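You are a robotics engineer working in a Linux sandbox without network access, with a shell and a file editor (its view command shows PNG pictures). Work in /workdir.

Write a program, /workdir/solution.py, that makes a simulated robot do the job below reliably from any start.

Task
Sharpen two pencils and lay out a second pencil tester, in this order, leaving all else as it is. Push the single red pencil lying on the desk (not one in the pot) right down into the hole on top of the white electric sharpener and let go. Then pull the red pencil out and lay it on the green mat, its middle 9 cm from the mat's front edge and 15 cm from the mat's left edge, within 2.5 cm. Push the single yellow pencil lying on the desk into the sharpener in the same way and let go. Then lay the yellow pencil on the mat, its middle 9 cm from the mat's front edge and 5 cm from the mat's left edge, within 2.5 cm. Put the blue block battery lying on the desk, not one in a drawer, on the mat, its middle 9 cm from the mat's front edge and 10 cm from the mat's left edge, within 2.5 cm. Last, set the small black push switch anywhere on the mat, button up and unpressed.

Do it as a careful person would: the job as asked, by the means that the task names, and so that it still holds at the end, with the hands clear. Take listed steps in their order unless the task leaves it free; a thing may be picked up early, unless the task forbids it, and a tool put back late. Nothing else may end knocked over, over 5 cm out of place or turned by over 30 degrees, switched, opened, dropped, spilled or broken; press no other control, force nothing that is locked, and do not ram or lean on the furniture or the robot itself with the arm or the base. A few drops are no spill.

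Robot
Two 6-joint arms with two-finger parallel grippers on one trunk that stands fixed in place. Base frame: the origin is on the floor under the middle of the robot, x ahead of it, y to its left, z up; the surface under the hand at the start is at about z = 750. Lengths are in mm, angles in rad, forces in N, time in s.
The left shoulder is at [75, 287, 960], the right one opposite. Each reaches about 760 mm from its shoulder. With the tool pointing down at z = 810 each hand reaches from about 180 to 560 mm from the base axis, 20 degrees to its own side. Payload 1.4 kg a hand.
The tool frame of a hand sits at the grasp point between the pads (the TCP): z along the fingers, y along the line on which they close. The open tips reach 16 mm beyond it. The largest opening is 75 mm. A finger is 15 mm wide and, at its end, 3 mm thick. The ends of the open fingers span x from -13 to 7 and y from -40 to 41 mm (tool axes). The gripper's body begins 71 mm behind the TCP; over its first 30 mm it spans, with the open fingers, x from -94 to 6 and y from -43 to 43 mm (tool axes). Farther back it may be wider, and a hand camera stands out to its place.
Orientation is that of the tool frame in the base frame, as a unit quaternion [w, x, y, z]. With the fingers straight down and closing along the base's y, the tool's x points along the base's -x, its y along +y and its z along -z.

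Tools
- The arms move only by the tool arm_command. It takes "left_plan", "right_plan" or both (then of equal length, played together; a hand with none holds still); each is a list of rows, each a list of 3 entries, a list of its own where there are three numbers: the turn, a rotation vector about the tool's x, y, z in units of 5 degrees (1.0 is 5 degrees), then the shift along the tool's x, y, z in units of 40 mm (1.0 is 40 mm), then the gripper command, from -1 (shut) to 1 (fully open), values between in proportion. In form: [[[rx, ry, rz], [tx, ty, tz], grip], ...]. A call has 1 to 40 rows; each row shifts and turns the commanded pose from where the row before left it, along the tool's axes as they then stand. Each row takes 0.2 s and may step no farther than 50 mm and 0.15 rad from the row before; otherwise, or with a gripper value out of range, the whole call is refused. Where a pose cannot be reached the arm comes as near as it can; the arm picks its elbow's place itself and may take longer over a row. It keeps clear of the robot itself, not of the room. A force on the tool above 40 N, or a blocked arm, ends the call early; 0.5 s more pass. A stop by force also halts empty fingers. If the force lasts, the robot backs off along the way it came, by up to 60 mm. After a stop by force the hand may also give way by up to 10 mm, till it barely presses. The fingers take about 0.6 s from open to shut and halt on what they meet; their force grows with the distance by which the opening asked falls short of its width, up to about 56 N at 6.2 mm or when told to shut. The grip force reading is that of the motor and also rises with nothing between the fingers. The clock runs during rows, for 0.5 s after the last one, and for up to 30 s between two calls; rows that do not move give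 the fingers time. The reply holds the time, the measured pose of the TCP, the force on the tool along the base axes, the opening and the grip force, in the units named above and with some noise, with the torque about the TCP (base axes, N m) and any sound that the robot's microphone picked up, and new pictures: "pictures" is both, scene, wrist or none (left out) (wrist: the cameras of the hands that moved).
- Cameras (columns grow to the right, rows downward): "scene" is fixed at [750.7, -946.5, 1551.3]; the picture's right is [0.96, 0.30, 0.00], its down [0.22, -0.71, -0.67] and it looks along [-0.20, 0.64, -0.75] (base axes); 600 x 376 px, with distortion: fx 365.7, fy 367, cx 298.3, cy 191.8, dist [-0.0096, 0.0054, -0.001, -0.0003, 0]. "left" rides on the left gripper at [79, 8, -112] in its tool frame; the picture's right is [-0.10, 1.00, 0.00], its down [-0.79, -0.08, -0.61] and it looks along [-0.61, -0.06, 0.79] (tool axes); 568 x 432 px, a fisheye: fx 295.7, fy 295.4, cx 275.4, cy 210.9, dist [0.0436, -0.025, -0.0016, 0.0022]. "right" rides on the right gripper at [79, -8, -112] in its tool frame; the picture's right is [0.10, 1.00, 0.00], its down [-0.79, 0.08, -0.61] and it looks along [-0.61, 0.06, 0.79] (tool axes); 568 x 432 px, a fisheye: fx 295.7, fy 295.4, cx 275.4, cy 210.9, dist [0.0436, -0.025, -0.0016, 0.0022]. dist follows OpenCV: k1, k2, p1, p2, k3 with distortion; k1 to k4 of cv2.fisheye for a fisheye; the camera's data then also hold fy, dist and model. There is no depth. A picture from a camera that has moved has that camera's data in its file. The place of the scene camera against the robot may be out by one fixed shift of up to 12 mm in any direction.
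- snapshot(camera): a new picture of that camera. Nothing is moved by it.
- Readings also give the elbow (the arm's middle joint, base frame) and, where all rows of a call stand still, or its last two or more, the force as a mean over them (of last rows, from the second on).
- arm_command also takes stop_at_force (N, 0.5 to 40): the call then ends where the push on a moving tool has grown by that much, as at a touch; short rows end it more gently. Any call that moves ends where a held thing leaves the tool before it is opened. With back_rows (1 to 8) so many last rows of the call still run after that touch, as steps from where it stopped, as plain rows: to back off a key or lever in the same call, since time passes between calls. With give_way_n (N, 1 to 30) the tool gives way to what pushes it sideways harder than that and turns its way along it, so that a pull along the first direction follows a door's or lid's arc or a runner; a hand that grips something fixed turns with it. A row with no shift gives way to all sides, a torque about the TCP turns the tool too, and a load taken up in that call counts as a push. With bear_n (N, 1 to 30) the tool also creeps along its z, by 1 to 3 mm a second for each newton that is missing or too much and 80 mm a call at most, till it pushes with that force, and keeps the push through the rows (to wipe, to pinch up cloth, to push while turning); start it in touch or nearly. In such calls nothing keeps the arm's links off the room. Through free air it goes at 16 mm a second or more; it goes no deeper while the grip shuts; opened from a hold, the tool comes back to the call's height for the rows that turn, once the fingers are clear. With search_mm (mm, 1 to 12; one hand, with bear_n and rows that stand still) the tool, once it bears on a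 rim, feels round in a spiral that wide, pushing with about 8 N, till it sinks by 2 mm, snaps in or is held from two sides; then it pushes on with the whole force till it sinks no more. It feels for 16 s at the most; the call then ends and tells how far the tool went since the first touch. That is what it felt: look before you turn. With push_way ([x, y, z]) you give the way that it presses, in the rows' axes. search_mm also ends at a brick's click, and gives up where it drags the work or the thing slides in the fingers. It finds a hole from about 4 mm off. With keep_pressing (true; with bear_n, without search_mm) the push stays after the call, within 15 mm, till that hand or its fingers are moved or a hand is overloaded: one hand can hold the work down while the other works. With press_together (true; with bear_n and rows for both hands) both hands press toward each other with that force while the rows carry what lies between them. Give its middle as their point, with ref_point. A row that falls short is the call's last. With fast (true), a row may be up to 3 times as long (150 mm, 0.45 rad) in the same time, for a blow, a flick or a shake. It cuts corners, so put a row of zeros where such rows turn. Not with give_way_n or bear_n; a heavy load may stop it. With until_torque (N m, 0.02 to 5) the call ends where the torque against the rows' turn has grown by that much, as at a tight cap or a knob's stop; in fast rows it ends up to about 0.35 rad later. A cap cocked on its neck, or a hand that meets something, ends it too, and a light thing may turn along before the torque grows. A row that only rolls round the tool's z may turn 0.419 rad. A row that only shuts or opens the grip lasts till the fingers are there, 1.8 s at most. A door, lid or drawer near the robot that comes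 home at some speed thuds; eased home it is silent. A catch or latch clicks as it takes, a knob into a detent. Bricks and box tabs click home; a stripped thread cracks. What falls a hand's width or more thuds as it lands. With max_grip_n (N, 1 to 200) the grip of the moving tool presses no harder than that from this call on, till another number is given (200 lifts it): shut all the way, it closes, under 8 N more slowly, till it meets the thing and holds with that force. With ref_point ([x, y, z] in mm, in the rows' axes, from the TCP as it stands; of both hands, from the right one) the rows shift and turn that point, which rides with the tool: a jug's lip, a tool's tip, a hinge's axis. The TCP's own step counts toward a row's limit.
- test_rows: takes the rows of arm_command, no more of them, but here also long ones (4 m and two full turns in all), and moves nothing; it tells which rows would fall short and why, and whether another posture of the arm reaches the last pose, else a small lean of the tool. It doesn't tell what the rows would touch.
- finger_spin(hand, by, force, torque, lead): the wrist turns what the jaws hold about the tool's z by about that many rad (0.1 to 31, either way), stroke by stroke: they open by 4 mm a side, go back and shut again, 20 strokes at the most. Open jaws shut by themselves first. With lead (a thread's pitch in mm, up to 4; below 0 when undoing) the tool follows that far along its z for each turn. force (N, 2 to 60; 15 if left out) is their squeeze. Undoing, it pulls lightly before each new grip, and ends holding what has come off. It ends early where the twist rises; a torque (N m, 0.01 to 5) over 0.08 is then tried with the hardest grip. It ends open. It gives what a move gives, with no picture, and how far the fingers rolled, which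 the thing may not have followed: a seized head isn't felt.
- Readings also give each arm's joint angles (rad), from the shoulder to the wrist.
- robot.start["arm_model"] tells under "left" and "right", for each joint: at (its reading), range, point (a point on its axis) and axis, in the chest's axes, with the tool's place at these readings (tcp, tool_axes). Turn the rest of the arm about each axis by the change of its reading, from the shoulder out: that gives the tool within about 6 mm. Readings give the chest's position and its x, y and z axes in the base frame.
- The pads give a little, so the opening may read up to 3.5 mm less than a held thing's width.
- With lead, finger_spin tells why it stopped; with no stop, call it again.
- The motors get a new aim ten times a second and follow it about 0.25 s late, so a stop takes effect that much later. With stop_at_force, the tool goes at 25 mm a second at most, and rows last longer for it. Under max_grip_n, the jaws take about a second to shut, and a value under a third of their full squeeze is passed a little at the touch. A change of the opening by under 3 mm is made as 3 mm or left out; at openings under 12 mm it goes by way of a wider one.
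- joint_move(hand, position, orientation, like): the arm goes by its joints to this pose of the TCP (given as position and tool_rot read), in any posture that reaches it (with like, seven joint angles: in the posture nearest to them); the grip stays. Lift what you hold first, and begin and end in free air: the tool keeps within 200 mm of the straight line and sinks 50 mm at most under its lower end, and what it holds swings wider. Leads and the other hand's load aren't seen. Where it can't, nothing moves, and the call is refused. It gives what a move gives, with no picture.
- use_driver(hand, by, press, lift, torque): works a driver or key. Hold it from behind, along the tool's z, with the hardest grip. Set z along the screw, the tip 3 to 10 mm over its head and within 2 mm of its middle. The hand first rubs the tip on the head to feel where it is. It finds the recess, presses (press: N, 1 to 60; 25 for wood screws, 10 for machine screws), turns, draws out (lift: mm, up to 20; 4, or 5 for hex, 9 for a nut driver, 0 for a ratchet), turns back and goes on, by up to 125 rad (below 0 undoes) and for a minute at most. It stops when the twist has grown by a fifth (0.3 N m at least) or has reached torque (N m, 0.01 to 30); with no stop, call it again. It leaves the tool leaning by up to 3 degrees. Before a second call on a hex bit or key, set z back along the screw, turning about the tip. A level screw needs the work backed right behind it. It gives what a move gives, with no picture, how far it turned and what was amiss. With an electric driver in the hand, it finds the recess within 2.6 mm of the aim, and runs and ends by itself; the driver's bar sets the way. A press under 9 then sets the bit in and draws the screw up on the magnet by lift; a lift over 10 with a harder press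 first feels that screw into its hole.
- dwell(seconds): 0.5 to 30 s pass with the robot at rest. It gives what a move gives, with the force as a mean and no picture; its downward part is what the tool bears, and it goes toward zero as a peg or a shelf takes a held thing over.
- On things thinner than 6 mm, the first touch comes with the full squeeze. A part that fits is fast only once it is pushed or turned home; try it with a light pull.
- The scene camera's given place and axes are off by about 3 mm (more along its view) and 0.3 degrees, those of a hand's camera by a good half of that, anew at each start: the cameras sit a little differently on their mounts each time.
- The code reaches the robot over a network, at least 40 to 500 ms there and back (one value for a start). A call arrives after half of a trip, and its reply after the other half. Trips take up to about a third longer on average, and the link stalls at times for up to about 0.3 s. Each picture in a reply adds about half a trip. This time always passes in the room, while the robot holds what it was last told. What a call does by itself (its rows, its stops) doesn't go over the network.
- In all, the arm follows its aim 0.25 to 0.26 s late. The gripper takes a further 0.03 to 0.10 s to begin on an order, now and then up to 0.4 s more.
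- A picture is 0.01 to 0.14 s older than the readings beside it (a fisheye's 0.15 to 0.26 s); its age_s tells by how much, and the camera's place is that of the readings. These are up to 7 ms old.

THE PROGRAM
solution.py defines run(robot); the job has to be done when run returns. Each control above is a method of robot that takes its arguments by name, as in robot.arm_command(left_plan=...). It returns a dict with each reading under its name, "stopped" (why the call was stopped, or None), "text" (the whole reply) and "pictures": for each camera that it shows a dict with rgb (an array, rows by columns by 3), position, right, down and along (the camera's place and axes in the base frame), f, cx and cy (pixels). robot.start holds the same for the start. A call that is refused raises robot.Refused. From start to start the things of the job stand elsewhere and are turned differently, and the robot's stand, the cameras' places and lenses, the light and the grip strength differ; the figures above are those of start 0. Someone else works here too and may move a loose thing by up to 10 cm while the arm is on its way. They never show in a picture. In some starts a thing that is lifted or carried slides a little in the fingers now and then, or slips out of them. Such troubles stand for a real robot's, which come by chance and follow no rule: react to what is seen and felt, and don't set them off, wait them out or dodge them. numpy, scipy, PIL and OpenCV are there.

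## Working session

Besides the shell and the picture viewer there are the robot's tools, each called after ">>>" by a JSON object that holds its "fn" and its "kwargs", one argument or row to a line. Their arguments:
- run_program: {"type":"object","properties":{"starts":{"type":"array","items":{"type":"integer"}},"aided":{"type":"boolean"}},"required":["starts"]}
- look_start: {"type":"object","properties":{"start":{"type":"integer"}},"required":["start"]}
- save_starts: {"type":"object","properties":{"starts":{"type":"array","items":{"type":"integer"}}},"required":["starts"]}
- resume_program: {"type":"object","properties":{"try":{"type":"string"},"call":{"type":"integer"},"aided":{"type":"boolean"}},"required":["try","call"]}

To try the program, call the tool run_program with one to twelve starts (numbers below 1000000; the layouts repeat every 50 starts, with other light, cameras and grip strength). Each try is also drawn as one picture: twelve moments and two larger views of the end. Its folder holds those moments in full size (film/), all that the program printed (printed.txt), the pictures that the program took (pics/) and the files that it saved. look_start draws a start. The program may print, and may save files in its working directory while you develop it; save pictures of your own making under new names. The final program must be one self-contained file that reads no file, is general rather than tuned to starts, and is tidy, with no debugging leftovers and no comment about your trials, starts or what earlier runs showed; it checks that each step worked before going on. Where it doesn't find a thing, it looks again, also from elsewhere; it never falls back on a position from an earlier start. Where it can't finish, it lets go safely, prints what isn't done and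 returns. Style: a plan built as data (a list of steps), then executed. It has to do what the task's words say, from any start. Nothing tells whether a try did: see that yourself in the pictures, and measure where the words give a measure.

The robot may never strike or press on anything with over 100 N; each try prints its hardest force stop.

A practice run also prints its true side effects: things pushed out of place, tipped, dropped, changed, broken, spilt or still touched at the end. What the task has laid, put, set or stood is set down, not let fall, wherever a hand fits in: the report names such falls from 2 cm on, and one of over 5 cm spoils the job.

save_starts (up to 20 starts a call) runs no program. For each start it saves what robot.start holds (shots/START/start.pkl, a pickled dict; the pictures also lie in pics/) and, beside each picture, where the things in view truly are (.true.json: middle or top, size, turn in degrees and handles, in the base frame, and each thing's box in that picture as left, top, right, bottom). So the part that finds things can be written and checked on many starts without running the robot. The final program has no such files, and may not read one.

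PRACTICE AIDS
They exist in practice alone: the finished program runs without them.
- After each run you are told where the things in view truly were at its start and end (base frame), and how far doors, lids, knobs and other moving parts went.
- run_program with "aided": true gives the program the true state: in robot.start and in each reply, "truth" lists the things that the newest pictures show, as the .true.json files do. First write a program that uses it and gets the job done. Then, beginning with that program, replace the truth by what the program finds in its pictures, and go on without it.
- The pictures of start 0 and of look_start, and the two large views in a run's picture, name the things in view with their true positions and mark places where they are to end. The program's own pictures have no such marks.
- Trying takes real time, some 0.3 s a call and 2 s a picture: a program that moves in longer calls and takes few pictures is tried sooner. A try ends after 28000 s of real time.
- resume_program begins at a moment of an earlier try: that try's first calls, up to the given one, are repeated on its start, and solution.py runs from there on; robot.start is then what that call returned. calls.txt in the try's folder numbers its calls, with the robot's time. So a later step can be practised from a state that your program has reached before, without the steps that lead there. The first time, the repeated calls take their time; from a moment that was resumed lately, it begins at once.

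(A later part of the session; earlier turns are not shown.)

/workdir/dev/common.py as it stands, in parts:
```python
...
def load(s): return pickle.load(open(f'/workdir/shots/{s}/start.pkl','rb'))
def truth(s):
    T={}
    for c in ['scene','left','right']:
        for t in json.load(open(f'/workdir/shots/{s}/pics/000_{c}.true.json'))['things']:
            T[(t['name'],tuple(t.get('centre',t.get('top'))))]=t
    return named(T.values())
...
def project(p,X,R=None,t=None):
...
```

View /workdir/dev/m.png

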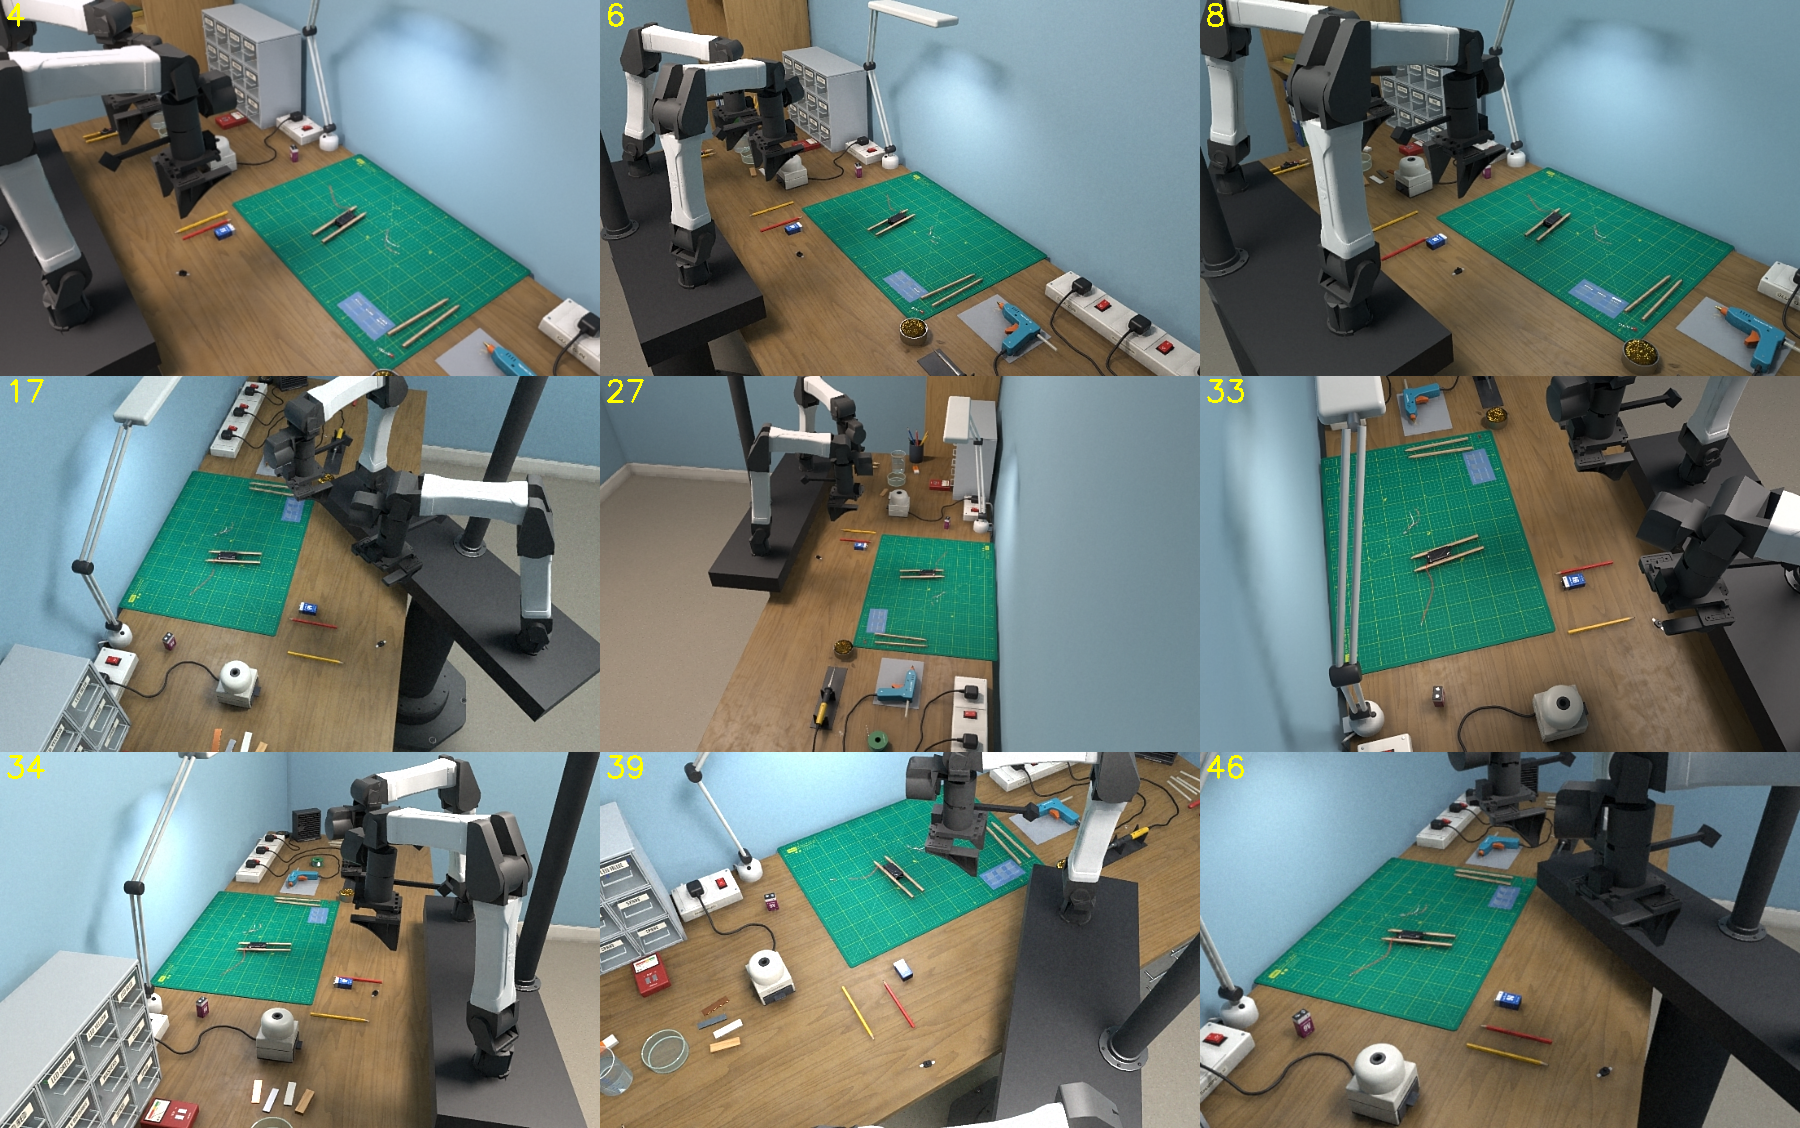

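```bash
cd /workdir && cat > dev/kin.py <<'E'
import numpy as np
from scipy.spatial.transform import Rotation
def rot(v): return Rotation.from_rotvec(v).as_matrix()
def rx(a): c,s=np.cos(a),np.sin(a); return np.array([[1,0,0],[0,c,-s],[0,s,c]])
def ry(a): c,s=np.cos(a),np.sin(a); return np.array([[c,0,s],[0,1,0],[-s,0,c]])
def rz(a): c,s=np.cos(a),np.sin(a); return np.array([[c,-s,0],[s,c,0],[0,0,1]])
def pose(R,p):
    T=np.eye(4);T[:3,:3]=R;T[:3,3]=p;return T
def wrap(a): return (a+np.pi)%(2*np.pi)-np.pi
class Kin:
    def __init__(s,start,side):
        m=start['arm_model'][side]; keep=[0,1,3,4,5,6]
        P=np.array(m['point'])[keep]+[0,0,960]; q=np.array(m['at'])[keep]
        s.range=np.array(m['range'])[keep]; s.sign=m['axis'][0][2]
        s.base=np.array([P[0,0],P[0,1],P[1,2]])
        F=(P-s.base)@rz(s.sign*q[0])
        s.sh=F[1,0]; s.l1=np.linalg.norm(F[2]-F[1]); s.l2=np.linalg.norm(F[3]-F[2])
        s.bend=q[1]+q[2]-np.arctan2((F[3]-F[2])[0],(F[3]-F[2])[2])
        a=q[1]+q[2]+q[3]; h=np.array([np.sin(a),0,np.cos(a)])
        s.l3=(F[4]-F[3])@h
        W=s.base+rz(s.sign*q[0])@(F[3]+s.l3*h)
        s.tool=np.array(m['tool_axes'])@(np.array(m['tcp'])+[0,0,960]-W)
    def chain(s,q):
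        Z=rz(s.sign*q[0]); d=lambda a:np.array([np.sin(a),0,np.cos(a)])
        a=q[1]+q[2]+q[3]
        p=np.cumsum([[s.sh,0,0],s.l1*d(q[1]),s.l2*d(q[1]+q[2]-s.bend),s.l3*d(a)],0)@Z.T+s.base
        R=Z@ry(a)@rx(s.sign*(q[4]-np.pi/2))@rz(s.sign*q[5])
        return p,pose(R,p[3]+R@s.tool)
    def fk(s,q): return s.chain(q)[1]
    def ik(s,T):
        R=T[:3,:3]; W=T[:3,3]-R@s.tool-s.base
        az=np.arctan2(W[1],W[0]); M=rz(-az)@R
        yaw=-np.arcsin(np.clip(M[1,2],-1,1)); roll=np.arctan2(M[1,0],M[1,1]); a=np.arctan2(M[0,2],M[2,2])%(2*np.pi)
        r=np.hypot(W[0],W[1])-s.sh-s.l3*np.sin(a); z=W[2]-s.l3*np.cos(a); D=np.hypot(r,z)
        c=(D*D-s.l1**2-s.l2**2)/(2*s.l1*s.l2)
        if abs(c)>1: return None
        e=np.arccos(c); q2=np.arctan2(r,z)-np.arctan2(s.l2*np.sin(e),s.l1+s.l2*np.cos(e))
        return np.array([s.sign*az,q2,e+s.bend,wrap(a-q2-e-s.bend),s.sign*yaw+np.pi/2,s.sign*roll])
    def margin(s,q):
        if q is None: return -9
        return min((q-s.range[:,0]).min(),(s.range[:,1]-q).min(),q[2]-s.bend-0.25)
E
cat > dev/reach.py <<'E'
import sys; sys.path.insert(0,'/workdir/dev')
from common import *; from kin import *
d=load(0);K={h:Kin(d,h) for h in('left','right')}
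for h,k in K.items():
    print(h,k.sh,k.l1,k.l2,k.l3,k.bend,k.tool)
    for s in (0,2,9):
        e=load(s);q=np.array(e[h+'_joint angles'])[[0,1,3,4,5,6]];T=k.fk(q)
        print(T[:3,3].round(1),e[h+'_position'],(k.ik(T)-q).round(4))
def grasp(c,t,sg,al,lean=0):
    dn=np.array([0,0,-1.]);z=np.cos(al)*dn+np.sin(al)*t;x=sg*(np.cos(al)*t-np.sin(al)*dn);R=np.c_[x,np.cross(z,x),z]
    R=rot(t*lean)@R
    return pose(R,c-R@[-3,0,12])
for s in range(50):
    T=truth(s);out=f'{s:2d} '
    for n in('red',):
        p=T[n];a=np.radians(p['yaw']);t=np.array([np.cos(a),np.sin(a),0]);c=np.array(p['centre'])-t*25
        for h in K:
            out+=h[0]+' '+' '.join('%4.0f'%np.degrees(K[h].margin(K[h].ik(grasp(c,t,1,np.radians(al))))) for al in(-15,0,10,20))+' | '
    hole=np.array(T['hole']['top'],float);hole[2]=847+60
    for h in K:
      for sg in(1,-1):
        best=(-99,0)
        for az in np.arange(-180,180,10):
            al=np.radians(15);u=np.array([np.cos(np.radians(az)),np.sin(np.radians(az)),0]);dn=np.array([0,0,-1.])
            z=np.cos(al)*u+np.sin(al)*dn;x=sg*(np.cos(al)*dn-np.sin(al)*u);R=np.c_[x,np.cross(z,x),z]
            m=min(K[h].margin(K[h].ik(pose(R,hole+[0,0,dz]-R@[-3,0,12]))) for dz in(0,70))
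            best=max(best,(m,az))
        out+=f'{h[0]}{sg:+d} {np.degrees(best[0]):4.0f}@{best[1]:4d} '
    if s<20 or s in(36,46): print(out)
E
python3 dev/reach.py
```

```text
left 19.980982599397247 264.0009469679985 252.33812633052506 74.07973424315246 0.24023202520535136 [4.39972366e+01 3.57993116e-02 1.66301842e+02]
[ 258.5   84.9 1001.2] [258.6, 84.6, 1001.4] [ 0. -0. -0. -0.  0.  0.]
[300.4 395.1 998.9] [300.4, 394.9, 998.9] [ 0. -0.  0. -0.  0.  0.]
[ 300.2  343.4 1001. ] [300.4, 343.3, 1001.1] [ 0. -0. -0. -0.  0.  0.]
right 20.024222526810572 263.96183436246986 252.28549304309988 74.06321778129032 0.24042515200016923 [4.39828855e+01 2.69931646e-02 1.66313574e+02]
[ 316.1 -236.4 1001.9] [316.2, -236.7, 1001.4] [-0.  0.  0. -0.  0. -0.]
[ 324.3 -314.5 1001. ] [324.8, -314.5, 1001.1] [ 0. -0.  0. -0.  0.  0.]
[2.7240e+02 6.0000e-01 1.0024e+03] [272.0, 0.2, 1002.5] [ 0. -0.  0.  0.  0.  0.]
 0 l  -12   -6   -3    0 | r  -18  -12   -8   -5 | l+1   38@ -50 l-1   13@ -80 r+1   58@  30 r-1  -21@ -10 
 1 l  -19  -11   -7   -2 | r   -3    4    7   10 | l+1   36@ -40 l-1   13@ -70 r+1   31@  50 r-1  -42@  10 
 2 l  -61  -61  -61  -61 | r   18   25   30   34 | l+1   41@ -30 l-1  -38@  20 r+1   46@  20 r-1  -39@  70 
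 3 l   -6   -0    3    6 | r  -26  -20  -16  -12 | l+1   42@  10 l-1   13@ -90 r+1   55@  20 r-1    3@ 110 
 4 l  -11   -6   -3   -1 | r  -32  -27  -24  -22 | l+1   48@ -50 l-1   13@  50 r+1   58@  60 r-1  -13@ -20 
 5 l   -7   -0    3    6 | r  -18  -10   -6   -2 | l+1   38@ -50 l-1   13@ -80 r+1   58@  30 r-1  -21@ -10 
 6 l  -12   -6   -3   -0 | r  -21  -15  -11   -9 | l+1   38@ -50 l-1   13@ -80 r+1   58@  30 r-1  -21@ -10 
 7 l  -11   -5   -2    1 | r  -23  -17  -13  -10 | l+1   48@ -50 l-1   13@  50 r+1   58@  60 r-1  -13@ -20 
 8 l   -5    1    5    8 | r  -18  -10   -6   -2 | l+1   38@ -50 l-1   13@ -80 r+1   58@  30 r-1  -21@ -10 
 9 l    5   16   24   30 | r -516  -40  -38  -38 | l+1   17@   0 l-1   14@ 100 r+1 -516@ 170 r-1 -516@ 170 
10 l  -15   -9   -5   -2 | r  -16   -9   -6   -3 | l+1   38@ -50 l-1   13@ -80 r+1   58@  30 r-1  -21@ -10 
11 l  -13   -7   -4   -2 | r  -24  -18  -15  -12 | l+1   44@  10 l-1   13@ -80 r+1   50@  40 r-1  -26@ 100 
12 l   -5    1    4    7 | r  -24  -17  -13   -9 | l+1   42@  10 l-1   13@ -90 r+1   55@  20 r-1    3@ 110 
13 l    1    7   10   13 | r  -29  -22  -17  -12 | l+1   38@ -50 l-1   13@ -80 r+1   58@  30 r-1  -21@ -10 
14 l  -16  -10   -6   -3 | r  -16  -10   -6   -4 | l+1   38@ -50 l-1   13@ -80 r+1   58@  30 r-1  -21@ -10 
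15 l  -18  -11   -7   -4 | r  -10   -4   -0    3 | l+1   34@  20 l-1   14@  60 r+1   49@  50 r-1  -33@   0 
16 l   -9   -2    2    6 | r  -11   -3    1    4 | l+1   38@ -50 l-1   13@ -80 r+1   58@  30 r-1  -21@ -10 
17 l  -60  -60  -60  -60 | r   16   23   27   31 | l+1   41@ -30 l-1  -38@  20 r+1   46@  20 r-1  -39@  70 
18 l  -13   -6   -3   -0 | r  -15   -9   -5   -2 | l+1   34@  20 l-1   14@  60 r+1   49@  50 r-1  -33@   0 
19 l  -17  -10   -7   -4 | r  -15   -8   -5   -2 | l+1   45@ -40 l-1   13@ -80 r+1   34@  50 r-1  -42@  90 
36 l  -27  -22  -19  -17 | r  -15  -10   -7   -5 | l+1   48@ -30 l-1   13@ -70 r+1 -516@ 170 r-1  -58@  60 
46 l  -60  -60  -59  -59 | r   19   26   30   34 | l+1   41@ -30 l-1  -38@  20 r+1   46@  20 r-1  -39@  70 
```

```bash
cd /workdir && cat > dev/lib0.py <<'E'
import pickle,time
def quat_R(q): return Rotation.from_quat([q[1],q[2],q[3],q[0]]).as_matrix()
def logR(R): return Rotation.from_matrix(R).as_rotvec()
class Bot:
    def __init__(s,robot):
        s.r=robot; s.last=robot.start; s.K={h:Kin(robot.start,h) for h in('left','right')}; s.grip={'left':1,'right':1}; s.log=[]
    def T(s,h): return pose(quat_R(s.last[h+'_tool_rot']),s.last[h+'_position'])
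    def q(s,h): return np.array(s.last[h+'_joint angles'])[[0,1,3,4,5,6]]
    def take(s,r):
        s.last={**s.last,**r}; return r
    def rows(s,h,Ts):
        out=[]
        for A,B in zip(Ts[:-1],Ts[1:]):
            out.append([list(logR(A[:3,:3].T@B[:3,:3])/np.radians(5)),list(A[:3,:3].T@(B[:3,3]-A[:3,3])/40),s.grip[h]])
        return out
    def send(s,h,rows,**k):
        return s.take(s.r.arm_command(**{h+'_plan':rows},**k))
    def line(s,h,B,step=30,still=1,**k):
        A=s.T(h); w=logR(A[:3,:3].T@B[:3,:3]); d=B[:3,3]-A[:3,3]
        n=int(max(np.linalg.norm(d)/step,np.linalg.norm(w)/0.12))+1
        Ts=[pose(A[:3,:3]@rot(w*f),A[:3,3]+d*f) for f in np.linspace(0,1,n+1)]
        return s.send(h,s.rows(h,Ts+Ts[-1:]*still),**k)
    def joint(s,h,B,**k):
        K=s.K[h];a=s.q(h);b=K.ik(B)
        for n in range(2,39):
            Ts=[K.fk(a+(b-a)*f) for f in np.linspace(0,1,n+1)]; rows=s.rows(h,Ts)
            if max(np.linalg.norm(r[0]) for r in rows)<1.5 and max(np.linalg.norm(r[1]) for r in rows)<1.0: break
        return s.send(h,rows+[[[0,0,0],[0,0,0],s.grip[h]]],**k)
    def err(s,h,B):
        A=s.T(h); return (A[:3,3]-B[:3,3]).round(1),np.degrees(logR(A[:3,:3]@B[:3,:3].T)).round(1)
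    def snap(s,c,tag=''):
        r=s.take(s.r.snapshot(camera=c)); s.log.append(dict(tag=tag,cam=c,pic=r['pictures'][c],read={k:v for k,v in s.last.items() if k not in('pictures','arm_model')})); return r
    def save(s): pickle.dump(s.log,open('log.pkl','wb'))
E
cat > dev/exp1.py <<'E'
def run(robot):
    import os; print(os.getcwd(), os.listdir('.'))
    b=Bot(robot); rng=np.random.default_rng(0)
    for i in range(3):
        r=b.send('left',[[[0,0,0],[0,0,0],1]]*2); print(b.T('left')[:3,3])
    print(r['text'])
    home={h:b.T(h) for h in b.K}
    for h,other,park in(('right','left',[260,330,1000]),('left','right',[240,-420,1000])):
        b.joint(other,pose(ry(np.pi),park))
        K=b.K[h]; n=0
        while n<16:
            p=np.array([rng.uniform(400,560),rng.uniform(-250,50) if h=='right' else rng.uniform(-150,100),rng.uniform(920,1020)])
            R=rz(rng.uniform(-2.5,2.5))@rot([rng.uniform(-.9,.9),rng.uniform(-.9,.9),0])@ry(np.pi)
            B=pose(R,p); q=K.ik(B)
            if K.margin(q)<0.15: continue
            c=p+R@[79,0,-112]; a=R@[-.25,0,.97]
            if a[2]>-0.5: continue
            g=c+a*(753-c[2])/a[2]
            if not(450<g[0]<700 and -250<g[1]<30): continue
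            path=[K.chain(b.q(h)+(q-b.q(h))*f) for f in np.linspace(0,1,12)]
            if min(min(T[2,3],(T[:3,3]+T[:3,:3]@[90,0,-112])[2],(T[:3,3]+T[:3,:3]@[-94,0,-71])[2]) for _,T in path)<885: continue
            if max(P[2,0] for P,_ in path)>560: continue
            r=b.joint(h,B); e1=b.err(h,B)
            if r['stopped']: print(r['text'])
            r=b.line(h,B); print(h,n,np.degrees(q).round(),e1,b.err(h,B),r[h+'_wrist_force'],r['time'])
            r=b.snap(h); n+=1
        b.joint(h,home[h])
    print(r['text'],r.keys())
    b.save()
E
cat dev/kin.py dev/lib0.py dev/exp1.py > solution.py
```

```text
(no output)
```

>>> {"fn": "run_program", "kwargs": {
  "starts": [0],
  "aided": true
}}

```text
start 0: the program ran to its end; ended at 146 s after 103 calls; force stops 0; side effects: none; picture: runs/004_start0/film.png
truly, at the start (base frame, mm): blunt pencil middle [349.0, -32.0, 753.0], turned 0.0 degrees; sharpener hole top [490.0, 170.0, 810.0], turned -90.0 degrees; craft mat middle [666.0, -300.0, 751.0], turned -90.0 degrees; blunt pencil middle [310.0, 4.0, 753.0], turned 180.0 degrees; block battery middle [374.0, -100.0, 759.0], turned -90.0 degrees; push switch middle [307.0, -82.0, 753.0], turned -83.0 degrees; electric pencil sharpener middle [490.0, 170.0, 798.0], turned -90.0 degrees; shavings drawer middle [475.0, 170.0, 764.0], slid to 0.0 (shut 0.0, open 48.0); beech block middle [403.0, 311.0, 754.0], turned -103.0 degrees; acrylic bar middle [437.0, 294.0, 752.0], turned -88.0 degrees; glued pencil middle [627.0, -218.0, 762.0], turned 9.0 degrees; glued pencil middle [631.0, -252.0, 762.0], turned 9.0 degrees; release card middle [501.0, -480.0, 753.0], turned -87.0 degrees; steel bar middle [471.0, 318.0, 752.0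], turned -96.0 degrees; taped battery middle [644.0, -232.0, 762.0], turned -81.0 degrees; copper strip middle [505.0, 300.0, 751.0], turned -81.0 degrees
truly, at the end (base frame, mm): blunt pencil middle [349.0, -32.0, 753.0], turned 0.0 degrees; sharpener hole top [490.0, 170.0, 810.0], turned -90.0 degrees; craft mat middle [666.0, -300.0, 751.0], turned -90.0 degrees; blunt pencil middle [310.0, 4.0, 753.0], turned 180.0 degrees; block battery middle [374.0, -100.0, 759.0], turned -90.0 degrees; push switch middle [307.0, -82.0, 753.0], turned -83.0 degrees; push switch button middle [307.0, -82.0, 759.0], slid to -0.0 (shut 0.0, open 2.0); electric pencil sharpener middle [490.0, 170.0, 798.0], turned -90.0 degrees; shavings drawer middle [475.0, 170.0, 764.0], slid to 0.0 (shut 0.0, open 48.0); brass wool tin middle [420.0, -625.0, 766.0], turned -90.0 degrees; release card middle [501.0, -480.0, 753.0], turned -87.0 degrees; beech block middle [403.0, 311.0, 754.0], turned -103.0 degrees; acrylic bar middle [437.0, 294.0, 752.0], turned -88.0 degrees; steel bar middle [471.0, 318.0, 752.0], turned -96.0 degrees; copper strip middle [505.0, 300.0, 751.0], turned -81.0 degrees; pencil middle [590.0, -545.0, 756.0], turned -2.0 degrees
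truly, parts that move: shavings drawer slides from 0 (shut) to 48 (open) mm: 0 at the start, 0 to 0 on the way, 0 at the end; tester button slides from 0 (shut) to 2 (open) mm: -0 at the start, -0 to -0 on the way, -0 at the end; push switch button slides from 0 (shut) to 2 (open) mm: -0 at the start, -0 to -0 on the way, -0 at the end; lamp button slides from 0 (shut) to 3 (open) mm: -0 at the start, -0 to -0 on the way, -0 at the end; sharpener power switch turns from -10 (shut) to 10 (open) degrees: 10 at the start, 10 to 10 on the way, 10 at the end
.8]), array([ 0.3, -0.1, -0. ])) [-3.7, 0.2, -0.9] 84.1
left 2 [  29.   51.   40.   76.   77. -106.] (array([3.1, 1.3, 4.3]), array([-1.2,  0.6,  0.8])) (array([ -1.6,   0.3, -11.2]), array([ 0.8,  1. , -0.4])) [-6.8, 4.3, -2.9] 90.8
left 3 [ 40.  16. 111.   6.  92. -91.] (array([ 2.3, -2.9,  2.9]), array([ 0.1, -0.6, -0.4])) (array([-0.4,  0.2, -1.3]), array([ 0.1, -0.1, -0.1])) [2.9, -1.7, -0.7] 93.8
left 4 [23. 46. 48. 54. 55. 20.] (array([-2.4,  3.2,  8.5]), array([-0.3, -1.1,  0.3])) (array([ 1.2,  0. , -0.6]), array([0.1, 0.2, 0.1])) [-6.9, 2.0, -1.7] 99.3
left 5 [29. 53. 43. 62. 82. 30.] (array([-1.7,  0.1,  2.6]), array([-0.8,  0. , -0.5])) (array([-0. , -0. , -0.4]), array([0.2, 0.2, 0.2])) [-6.4, 3.7, -2.1] 102.0
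left 6 [  17.   52.   46.   70.   58. -100.] (array([ 0.1, -1.1, -9.7]), array([0.5, 0.9, 0.3])) (array([-1.2, -0.5, -5.1]), array([0.4, 0.8, 0. ])) [3.5, -0.9, -1.0] 107.1
left 7 [ 49.  39.  57.  68. 116.  88.] (array([-0.4,  2.3,  2.8]), array([-0.4, -0.4, -0.3])) (array([-0.6, -0.3, 10.2]), array([-0.7, -1. , -0. ])) [-2.4, 5.4, -1.7] 113.5
left 8 [ 8. 37. 79. 46. 44. 69.] (array([ 1.4,  0.3, -7.1]), array([1. , 0.8, 0.6])) (array([-0.4, -1.1, -3.7]), array([-0.2,  0.3,  0.1])) [7.7, -0.9, -0.4] 117.2
left 9 [38. 30. 76. 44. 81. 40.] (array([-5.5,  2.6, -3.4]), array([ 0.1,  0.5, -0.2])) (array([ 2.2, -1.6, 11.7]), array([-0.9, -1.1,  0. ])) [-7.6, 5.7, -2.7] 121.0
left 10 [ 42.  17. 107.  13.  97.  19.] (array([ 1.2,  0.4, -5. ]), array([0.5, 0.9, 0.1])) (array([-0.8,  0.8,  1.3]), array([-0. , -0.4, -0.2])) [3.9, -3.0, 0.2] 123.9
left 11 [ 47.  39.  78.  15.  98. -91.] (array([0.1, 2.4, 8.9]), array([-0.9, -0.6,  0.5])) (array([-1. , -0.8, -0.5]), array([ 0.1, -0.2, -0.2])) [-4.2, 4.9, -0.4] 128.7
left 12 [34. 31. 61. 65. 73. -1.] (array([  0.5,  -1.7, -10.8]), array([ 1.2,  0.3, -0.8])) (array([-0.7, -1. ,  0.6]), array([ 0. ,  0.2, -0.2])) [0.3, -0.6, -0.7] 133.6
left 13 [ 22.   7. 101.  38.  82.  68.] (array([-1.2, -1.7,  6. ]), array([-0.6,  0.1, -0.3])) (array([0.2, 1. , 0.6]), array([-0.2,  0. ,  0.4])) [0.8, -0.7, 0.9] 137.7
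left 14 [ 36.  16.  97.  31. 103.  41.] (array([-2.1,  3.4,  0.5]), array([-0.3,  0.2,  0.7])) (array([-0.2,  0. , -0.5]), array([ 0.2, -0.3, -0.2])) [-3.4, 3.5, -0.9] 140.8
left 15 [38. 35. 53. 71. 85. -0.] (array([ 3.5, -1. ,  3.4]), array([-0.1, -1. ,  0.2])) (array([ 1.7, -1.7, -0.4]), array([-0.1, -0.2,  0.1])) [2.3, -2.0, 2.8] 144.1
taken dict_keys(['stopped', 'text', 'taken', 'truth', 'pictures'])
```

```bash
cd /workdir && ls runs/004_start0 runs/004_start0/pics | head -30; head -c 3800 runs/004_start0/printed.txt; head -20 runs/004_start0/calls.txt
```

```text
runs/004_start0:
calls.txt
film
film.png
log.pkl
pics
printed.txt
solution.py

runs/004_start0/pics:
000_left.json
000_left.png
000_right.json
000_right.png
000_scene.json
000_scene.png
008_right.json
008_right.png
012_right.json
012_right.png
015_right.json
015_right.png
019_right.json
019_right.png
022_right.json
022_right.png
026_right.json
026_right.png
029_right.json
029_right.png
/workdir/runs/004_start0 ['.link', 'solution.py', 'printed.txt', 'pics']
[ 258.6   84.6 1001.4]
[ 258.6   84.6 1001.4]
[ 258.6   84.6 1001.4]
time: 2.9
left_position: [258.6, 84.6, 1001.4]
left_tool_rot: [-0.001, 0.002, 1.0, -0.004]
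left_wrist_force: [0.2, 0.2, 0.1]
left_mean force: [0.05, -0.01, -0.08]
left_torque: [-0.01, 0.02, -0.01]
left_gripper_width: 74.9
left_finger_force: 0.1
left_joint angles: [0.723, 0.199, 0.0, 1.522, 1.417, 1.564, 0.717]
left_elbow: [113.9, 251.8, 1218.9]
right_position: [316.3, -236.8, 1001.4]
right_tool_rot: [0.003, 0.002, 1.0, 0.003]
right_wrist_force: [0.0, -1.0, -0.1]
right_mean force: [-0.11, -0.02, 0.09]
right_torque: [0.02, -0.03, -0.04]
right_gripper_width: 74.9
right_finger_force: 0.0
right_joint angles: [0.204, 0.127, 0.0, 1.602, 1.405, 1.566, 0.208]
right_elbow: [113.0, -289.1, 1222.1]
left joints allow a turn about the tool's z of: [2.967, -1.222]
chest position: [-0.1, -0.0, 960.1]
chest axes: [[1.0, 0.0, 0.0], [0.0, 1.0, 0.0], [0.0, 0.0, 1.0]]
right 0 [ 18.  46.  50.  71.  74. -43.] (array([-1.6, -3.5,  2.4]), array([-0.3, -0.2, -0.4])) (array([2.1, 1.2, 0.1]), array([ 0. , -0.2,  0.1])) [-13.8, -4.0, -4.0] 8.8
right 1 [ 30.  20.  96.  38. 106. -85.] (array([ 0.1,  3. , -7.6]), array([0.2, 1.2, 0.3])) (array([-1.2,  0.4, -1. ]), array([ 0.2, -0. , -0. ])) [2.1, 1.6, 0.4] 12.5
right 2 [ 48.  21.  96.  27. 121. -86.] (array([ 0.1, -0.7, 10.3]), array([ 0.8, -1.2, -0.3])) (array([ 0.6, -0.2,  1.9]), array([-0.1, -0.4,  0. ])) [-0.5, -0.3, 1.7] 15.1
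right 3 [ 35.  28.  66.  66. 121.  11.] (array([-1.2,  1.7, -3.4]), array([-0.8,  0.4,  1. ])) (array([-0.1,  0. , -2.1]), array([-0.2,  0.1, -0.1])) [-6.7, -3.9, -4.1] 19.8
right 4 [  5.  51.  45.  72.  50. -40.] (array([-1.3, -2.4,  3.3]), array([-0.3, -0.3, -0.5])) (array([ 0.4, -0.5,  0.4]), array([ 0.2,  0.1, -0.3])) [-4.7, 0.0, -1.1] 23.8
right 5 [ 40.  14. 113.  22. 123. -34.] (array([ 0.7,  2.2, -5.5]), array([0.1, 1.8, 0.4])) (array([ 0.1, -0.3, -0.9]), array([ 0.1, -0.4, -0.2])) [2.9, 2.1, -0.2] 27.6
right 6 [  7.  -1. 102.  47.  73. -27.] (array([-1.6,  0.3, -1.2]), array([-0.1, -0.6,  0.1])) (array([-2. ,  0.3,  3. ]), array([ 0.2, -0.4, -0.1])) [-2.2, 0.3, -1.8] 30.9
right 7 [ 22.  34.  71.  53.  94. -29.] (array([3.2, 0.6, 2.1]), array([ 0.7, -0.3, -0.4])) (array([ 1.1, -1. ,  1.9]), array([-0. ,  0.1, -0.1])) [0.3, -0.1, 0.8] 33.5
right 8 [ 50.  27.  82.  42. 126. -25.] (array([-4.9, -1.1, -9.1]), array([-1.1,  1.6,  0.2])) (array([-1.2, -0. , -1.6]), array([0. , 0. , 0.3])) [1.7, 2.0, -0.3] 36.4
right 9 [  9.  28.  67.  76.  88. 104.] (array([-0.1,  0.7,  6.9]), array([ 0. , -1.4,  0.2])) (array([ 0.7, -0.2,  1.5]), array([ 0.3, -0. ,  0.1])) [-5.4, -1.0, -2.7] 43.0
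right 10 [ 27.  34.  61.  64. 106.  -2.] (array([-0.7, -2.2,  1.2]), array([ 0.7,  0.2, -1. ])) (array([ 1.1, -0.3,  1. ]), array([ 0.1, -0. ,  0.3])) [2.0, 1.3, 1.8] 48.3
right 11 [ 27.   4. 105.  38. 104.  58.] (array([ 2.2,  0.6, -5.9]), array([-1.1,  0.8,  0.6])) (array([-0.8,  0.5, -0.7]), array([ 0. , -0.1, -0.3])) [3.4, 1.1, 1.9] 52.0
right 12 [ 32.  13. 112.   8. 101. -46.] (array([ 1.7, -1.4,  7.7]), array([ 0.7, -1. , -0.5])) (array([0.4, 0.3, 0.4]), array([ 0.3, -0.2,  0. ])) [1.0, 0.8, 1.6] 56.8
right 13 [ 13.   5. 114.  16.  73.  28.] (array([ 0.5,  2.4, -6.3]), array([-0.8,  0.6,  0.7])) (array([-1.6,  0.8, -1. ]), array([-0.1,  0.2,  0. ])) [3.1, 1.5, 0.1] 61.2
right 14 [ -1.  20. 102.  31.  49.  33.] (array([-2.6, -0.8,  3.5]), array([-0.1, -0.6, -0.1])) (array([-0.2, -0.3, -1.1]), array([ 0.1,  0.3, -0. ])) [-5.6, 1.4, -1.0] 64.3
right 15 [ 32.  34.  71.  53.  98. 103.] (array([ 1.7, -1.2,  5.5]), array([ 0.9, -0.2, -0.1])) (array([0.9, 0.2, 1.6]), array([ 0. ,  0.1, -0. ])) [-1.0, -0.3, 1.2] 68.0
left 0 [ 30.  -5. 115.  28.  75. -72.] (array([-0.9, -11 1.0 s arm_command
2 1.9 s arm_command
3 2.9 s arm_command
4 5.3 s arm_command
5 7.8 s arm_command
6 8.8 s arm_command
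7 8.9 s snapshot
8 11.5 s arm_command
9 12.5 s arm_command
10 12.6 s snapshot
11 14.2 s arm_command
12 15.1 s arm_command
13 15.2 s snapshot
14 18.8 s arm_command
15 19.8 s arm_command
16 19.9 s snapshot
17 22.8 s arm_command
18 23.8 s arm_command
19 23.8 s snapshot
20 26.6 s arm_command
```

```bash
cd /workdir && cat > dev/rect.py <<'E'
import sys; sys.path.insert(0,'/workdir/dev')
from common import *
L=pickle.load(open('runs/004_start0/log.pkl','rb'))
ims=[]
for i in (3,7,10,21):
    p=L[i]['pic']
    u,v=np.meshgrid(np.arange(-30,620,0.75),np.arange(470,-30,-0.75))
    X=np.c_[441+v.ravel(),-u.ravel(),np.full(u.size,753.)]
    m=project(p,X).astype(np.float32).reshape(*u.shape,2)
    ims.append(cv2.remap(p['rgb'],m[...,0],m[...,1],cv2.INTER_CUBIC))
cv2.imwrite('dev/m.png',np.vstack([np.hstack(ims[:2]),np.hstack(ims[2:])])[:,:,::-1])
E
python3 dev/rect.py
```

```text
(no output)
```

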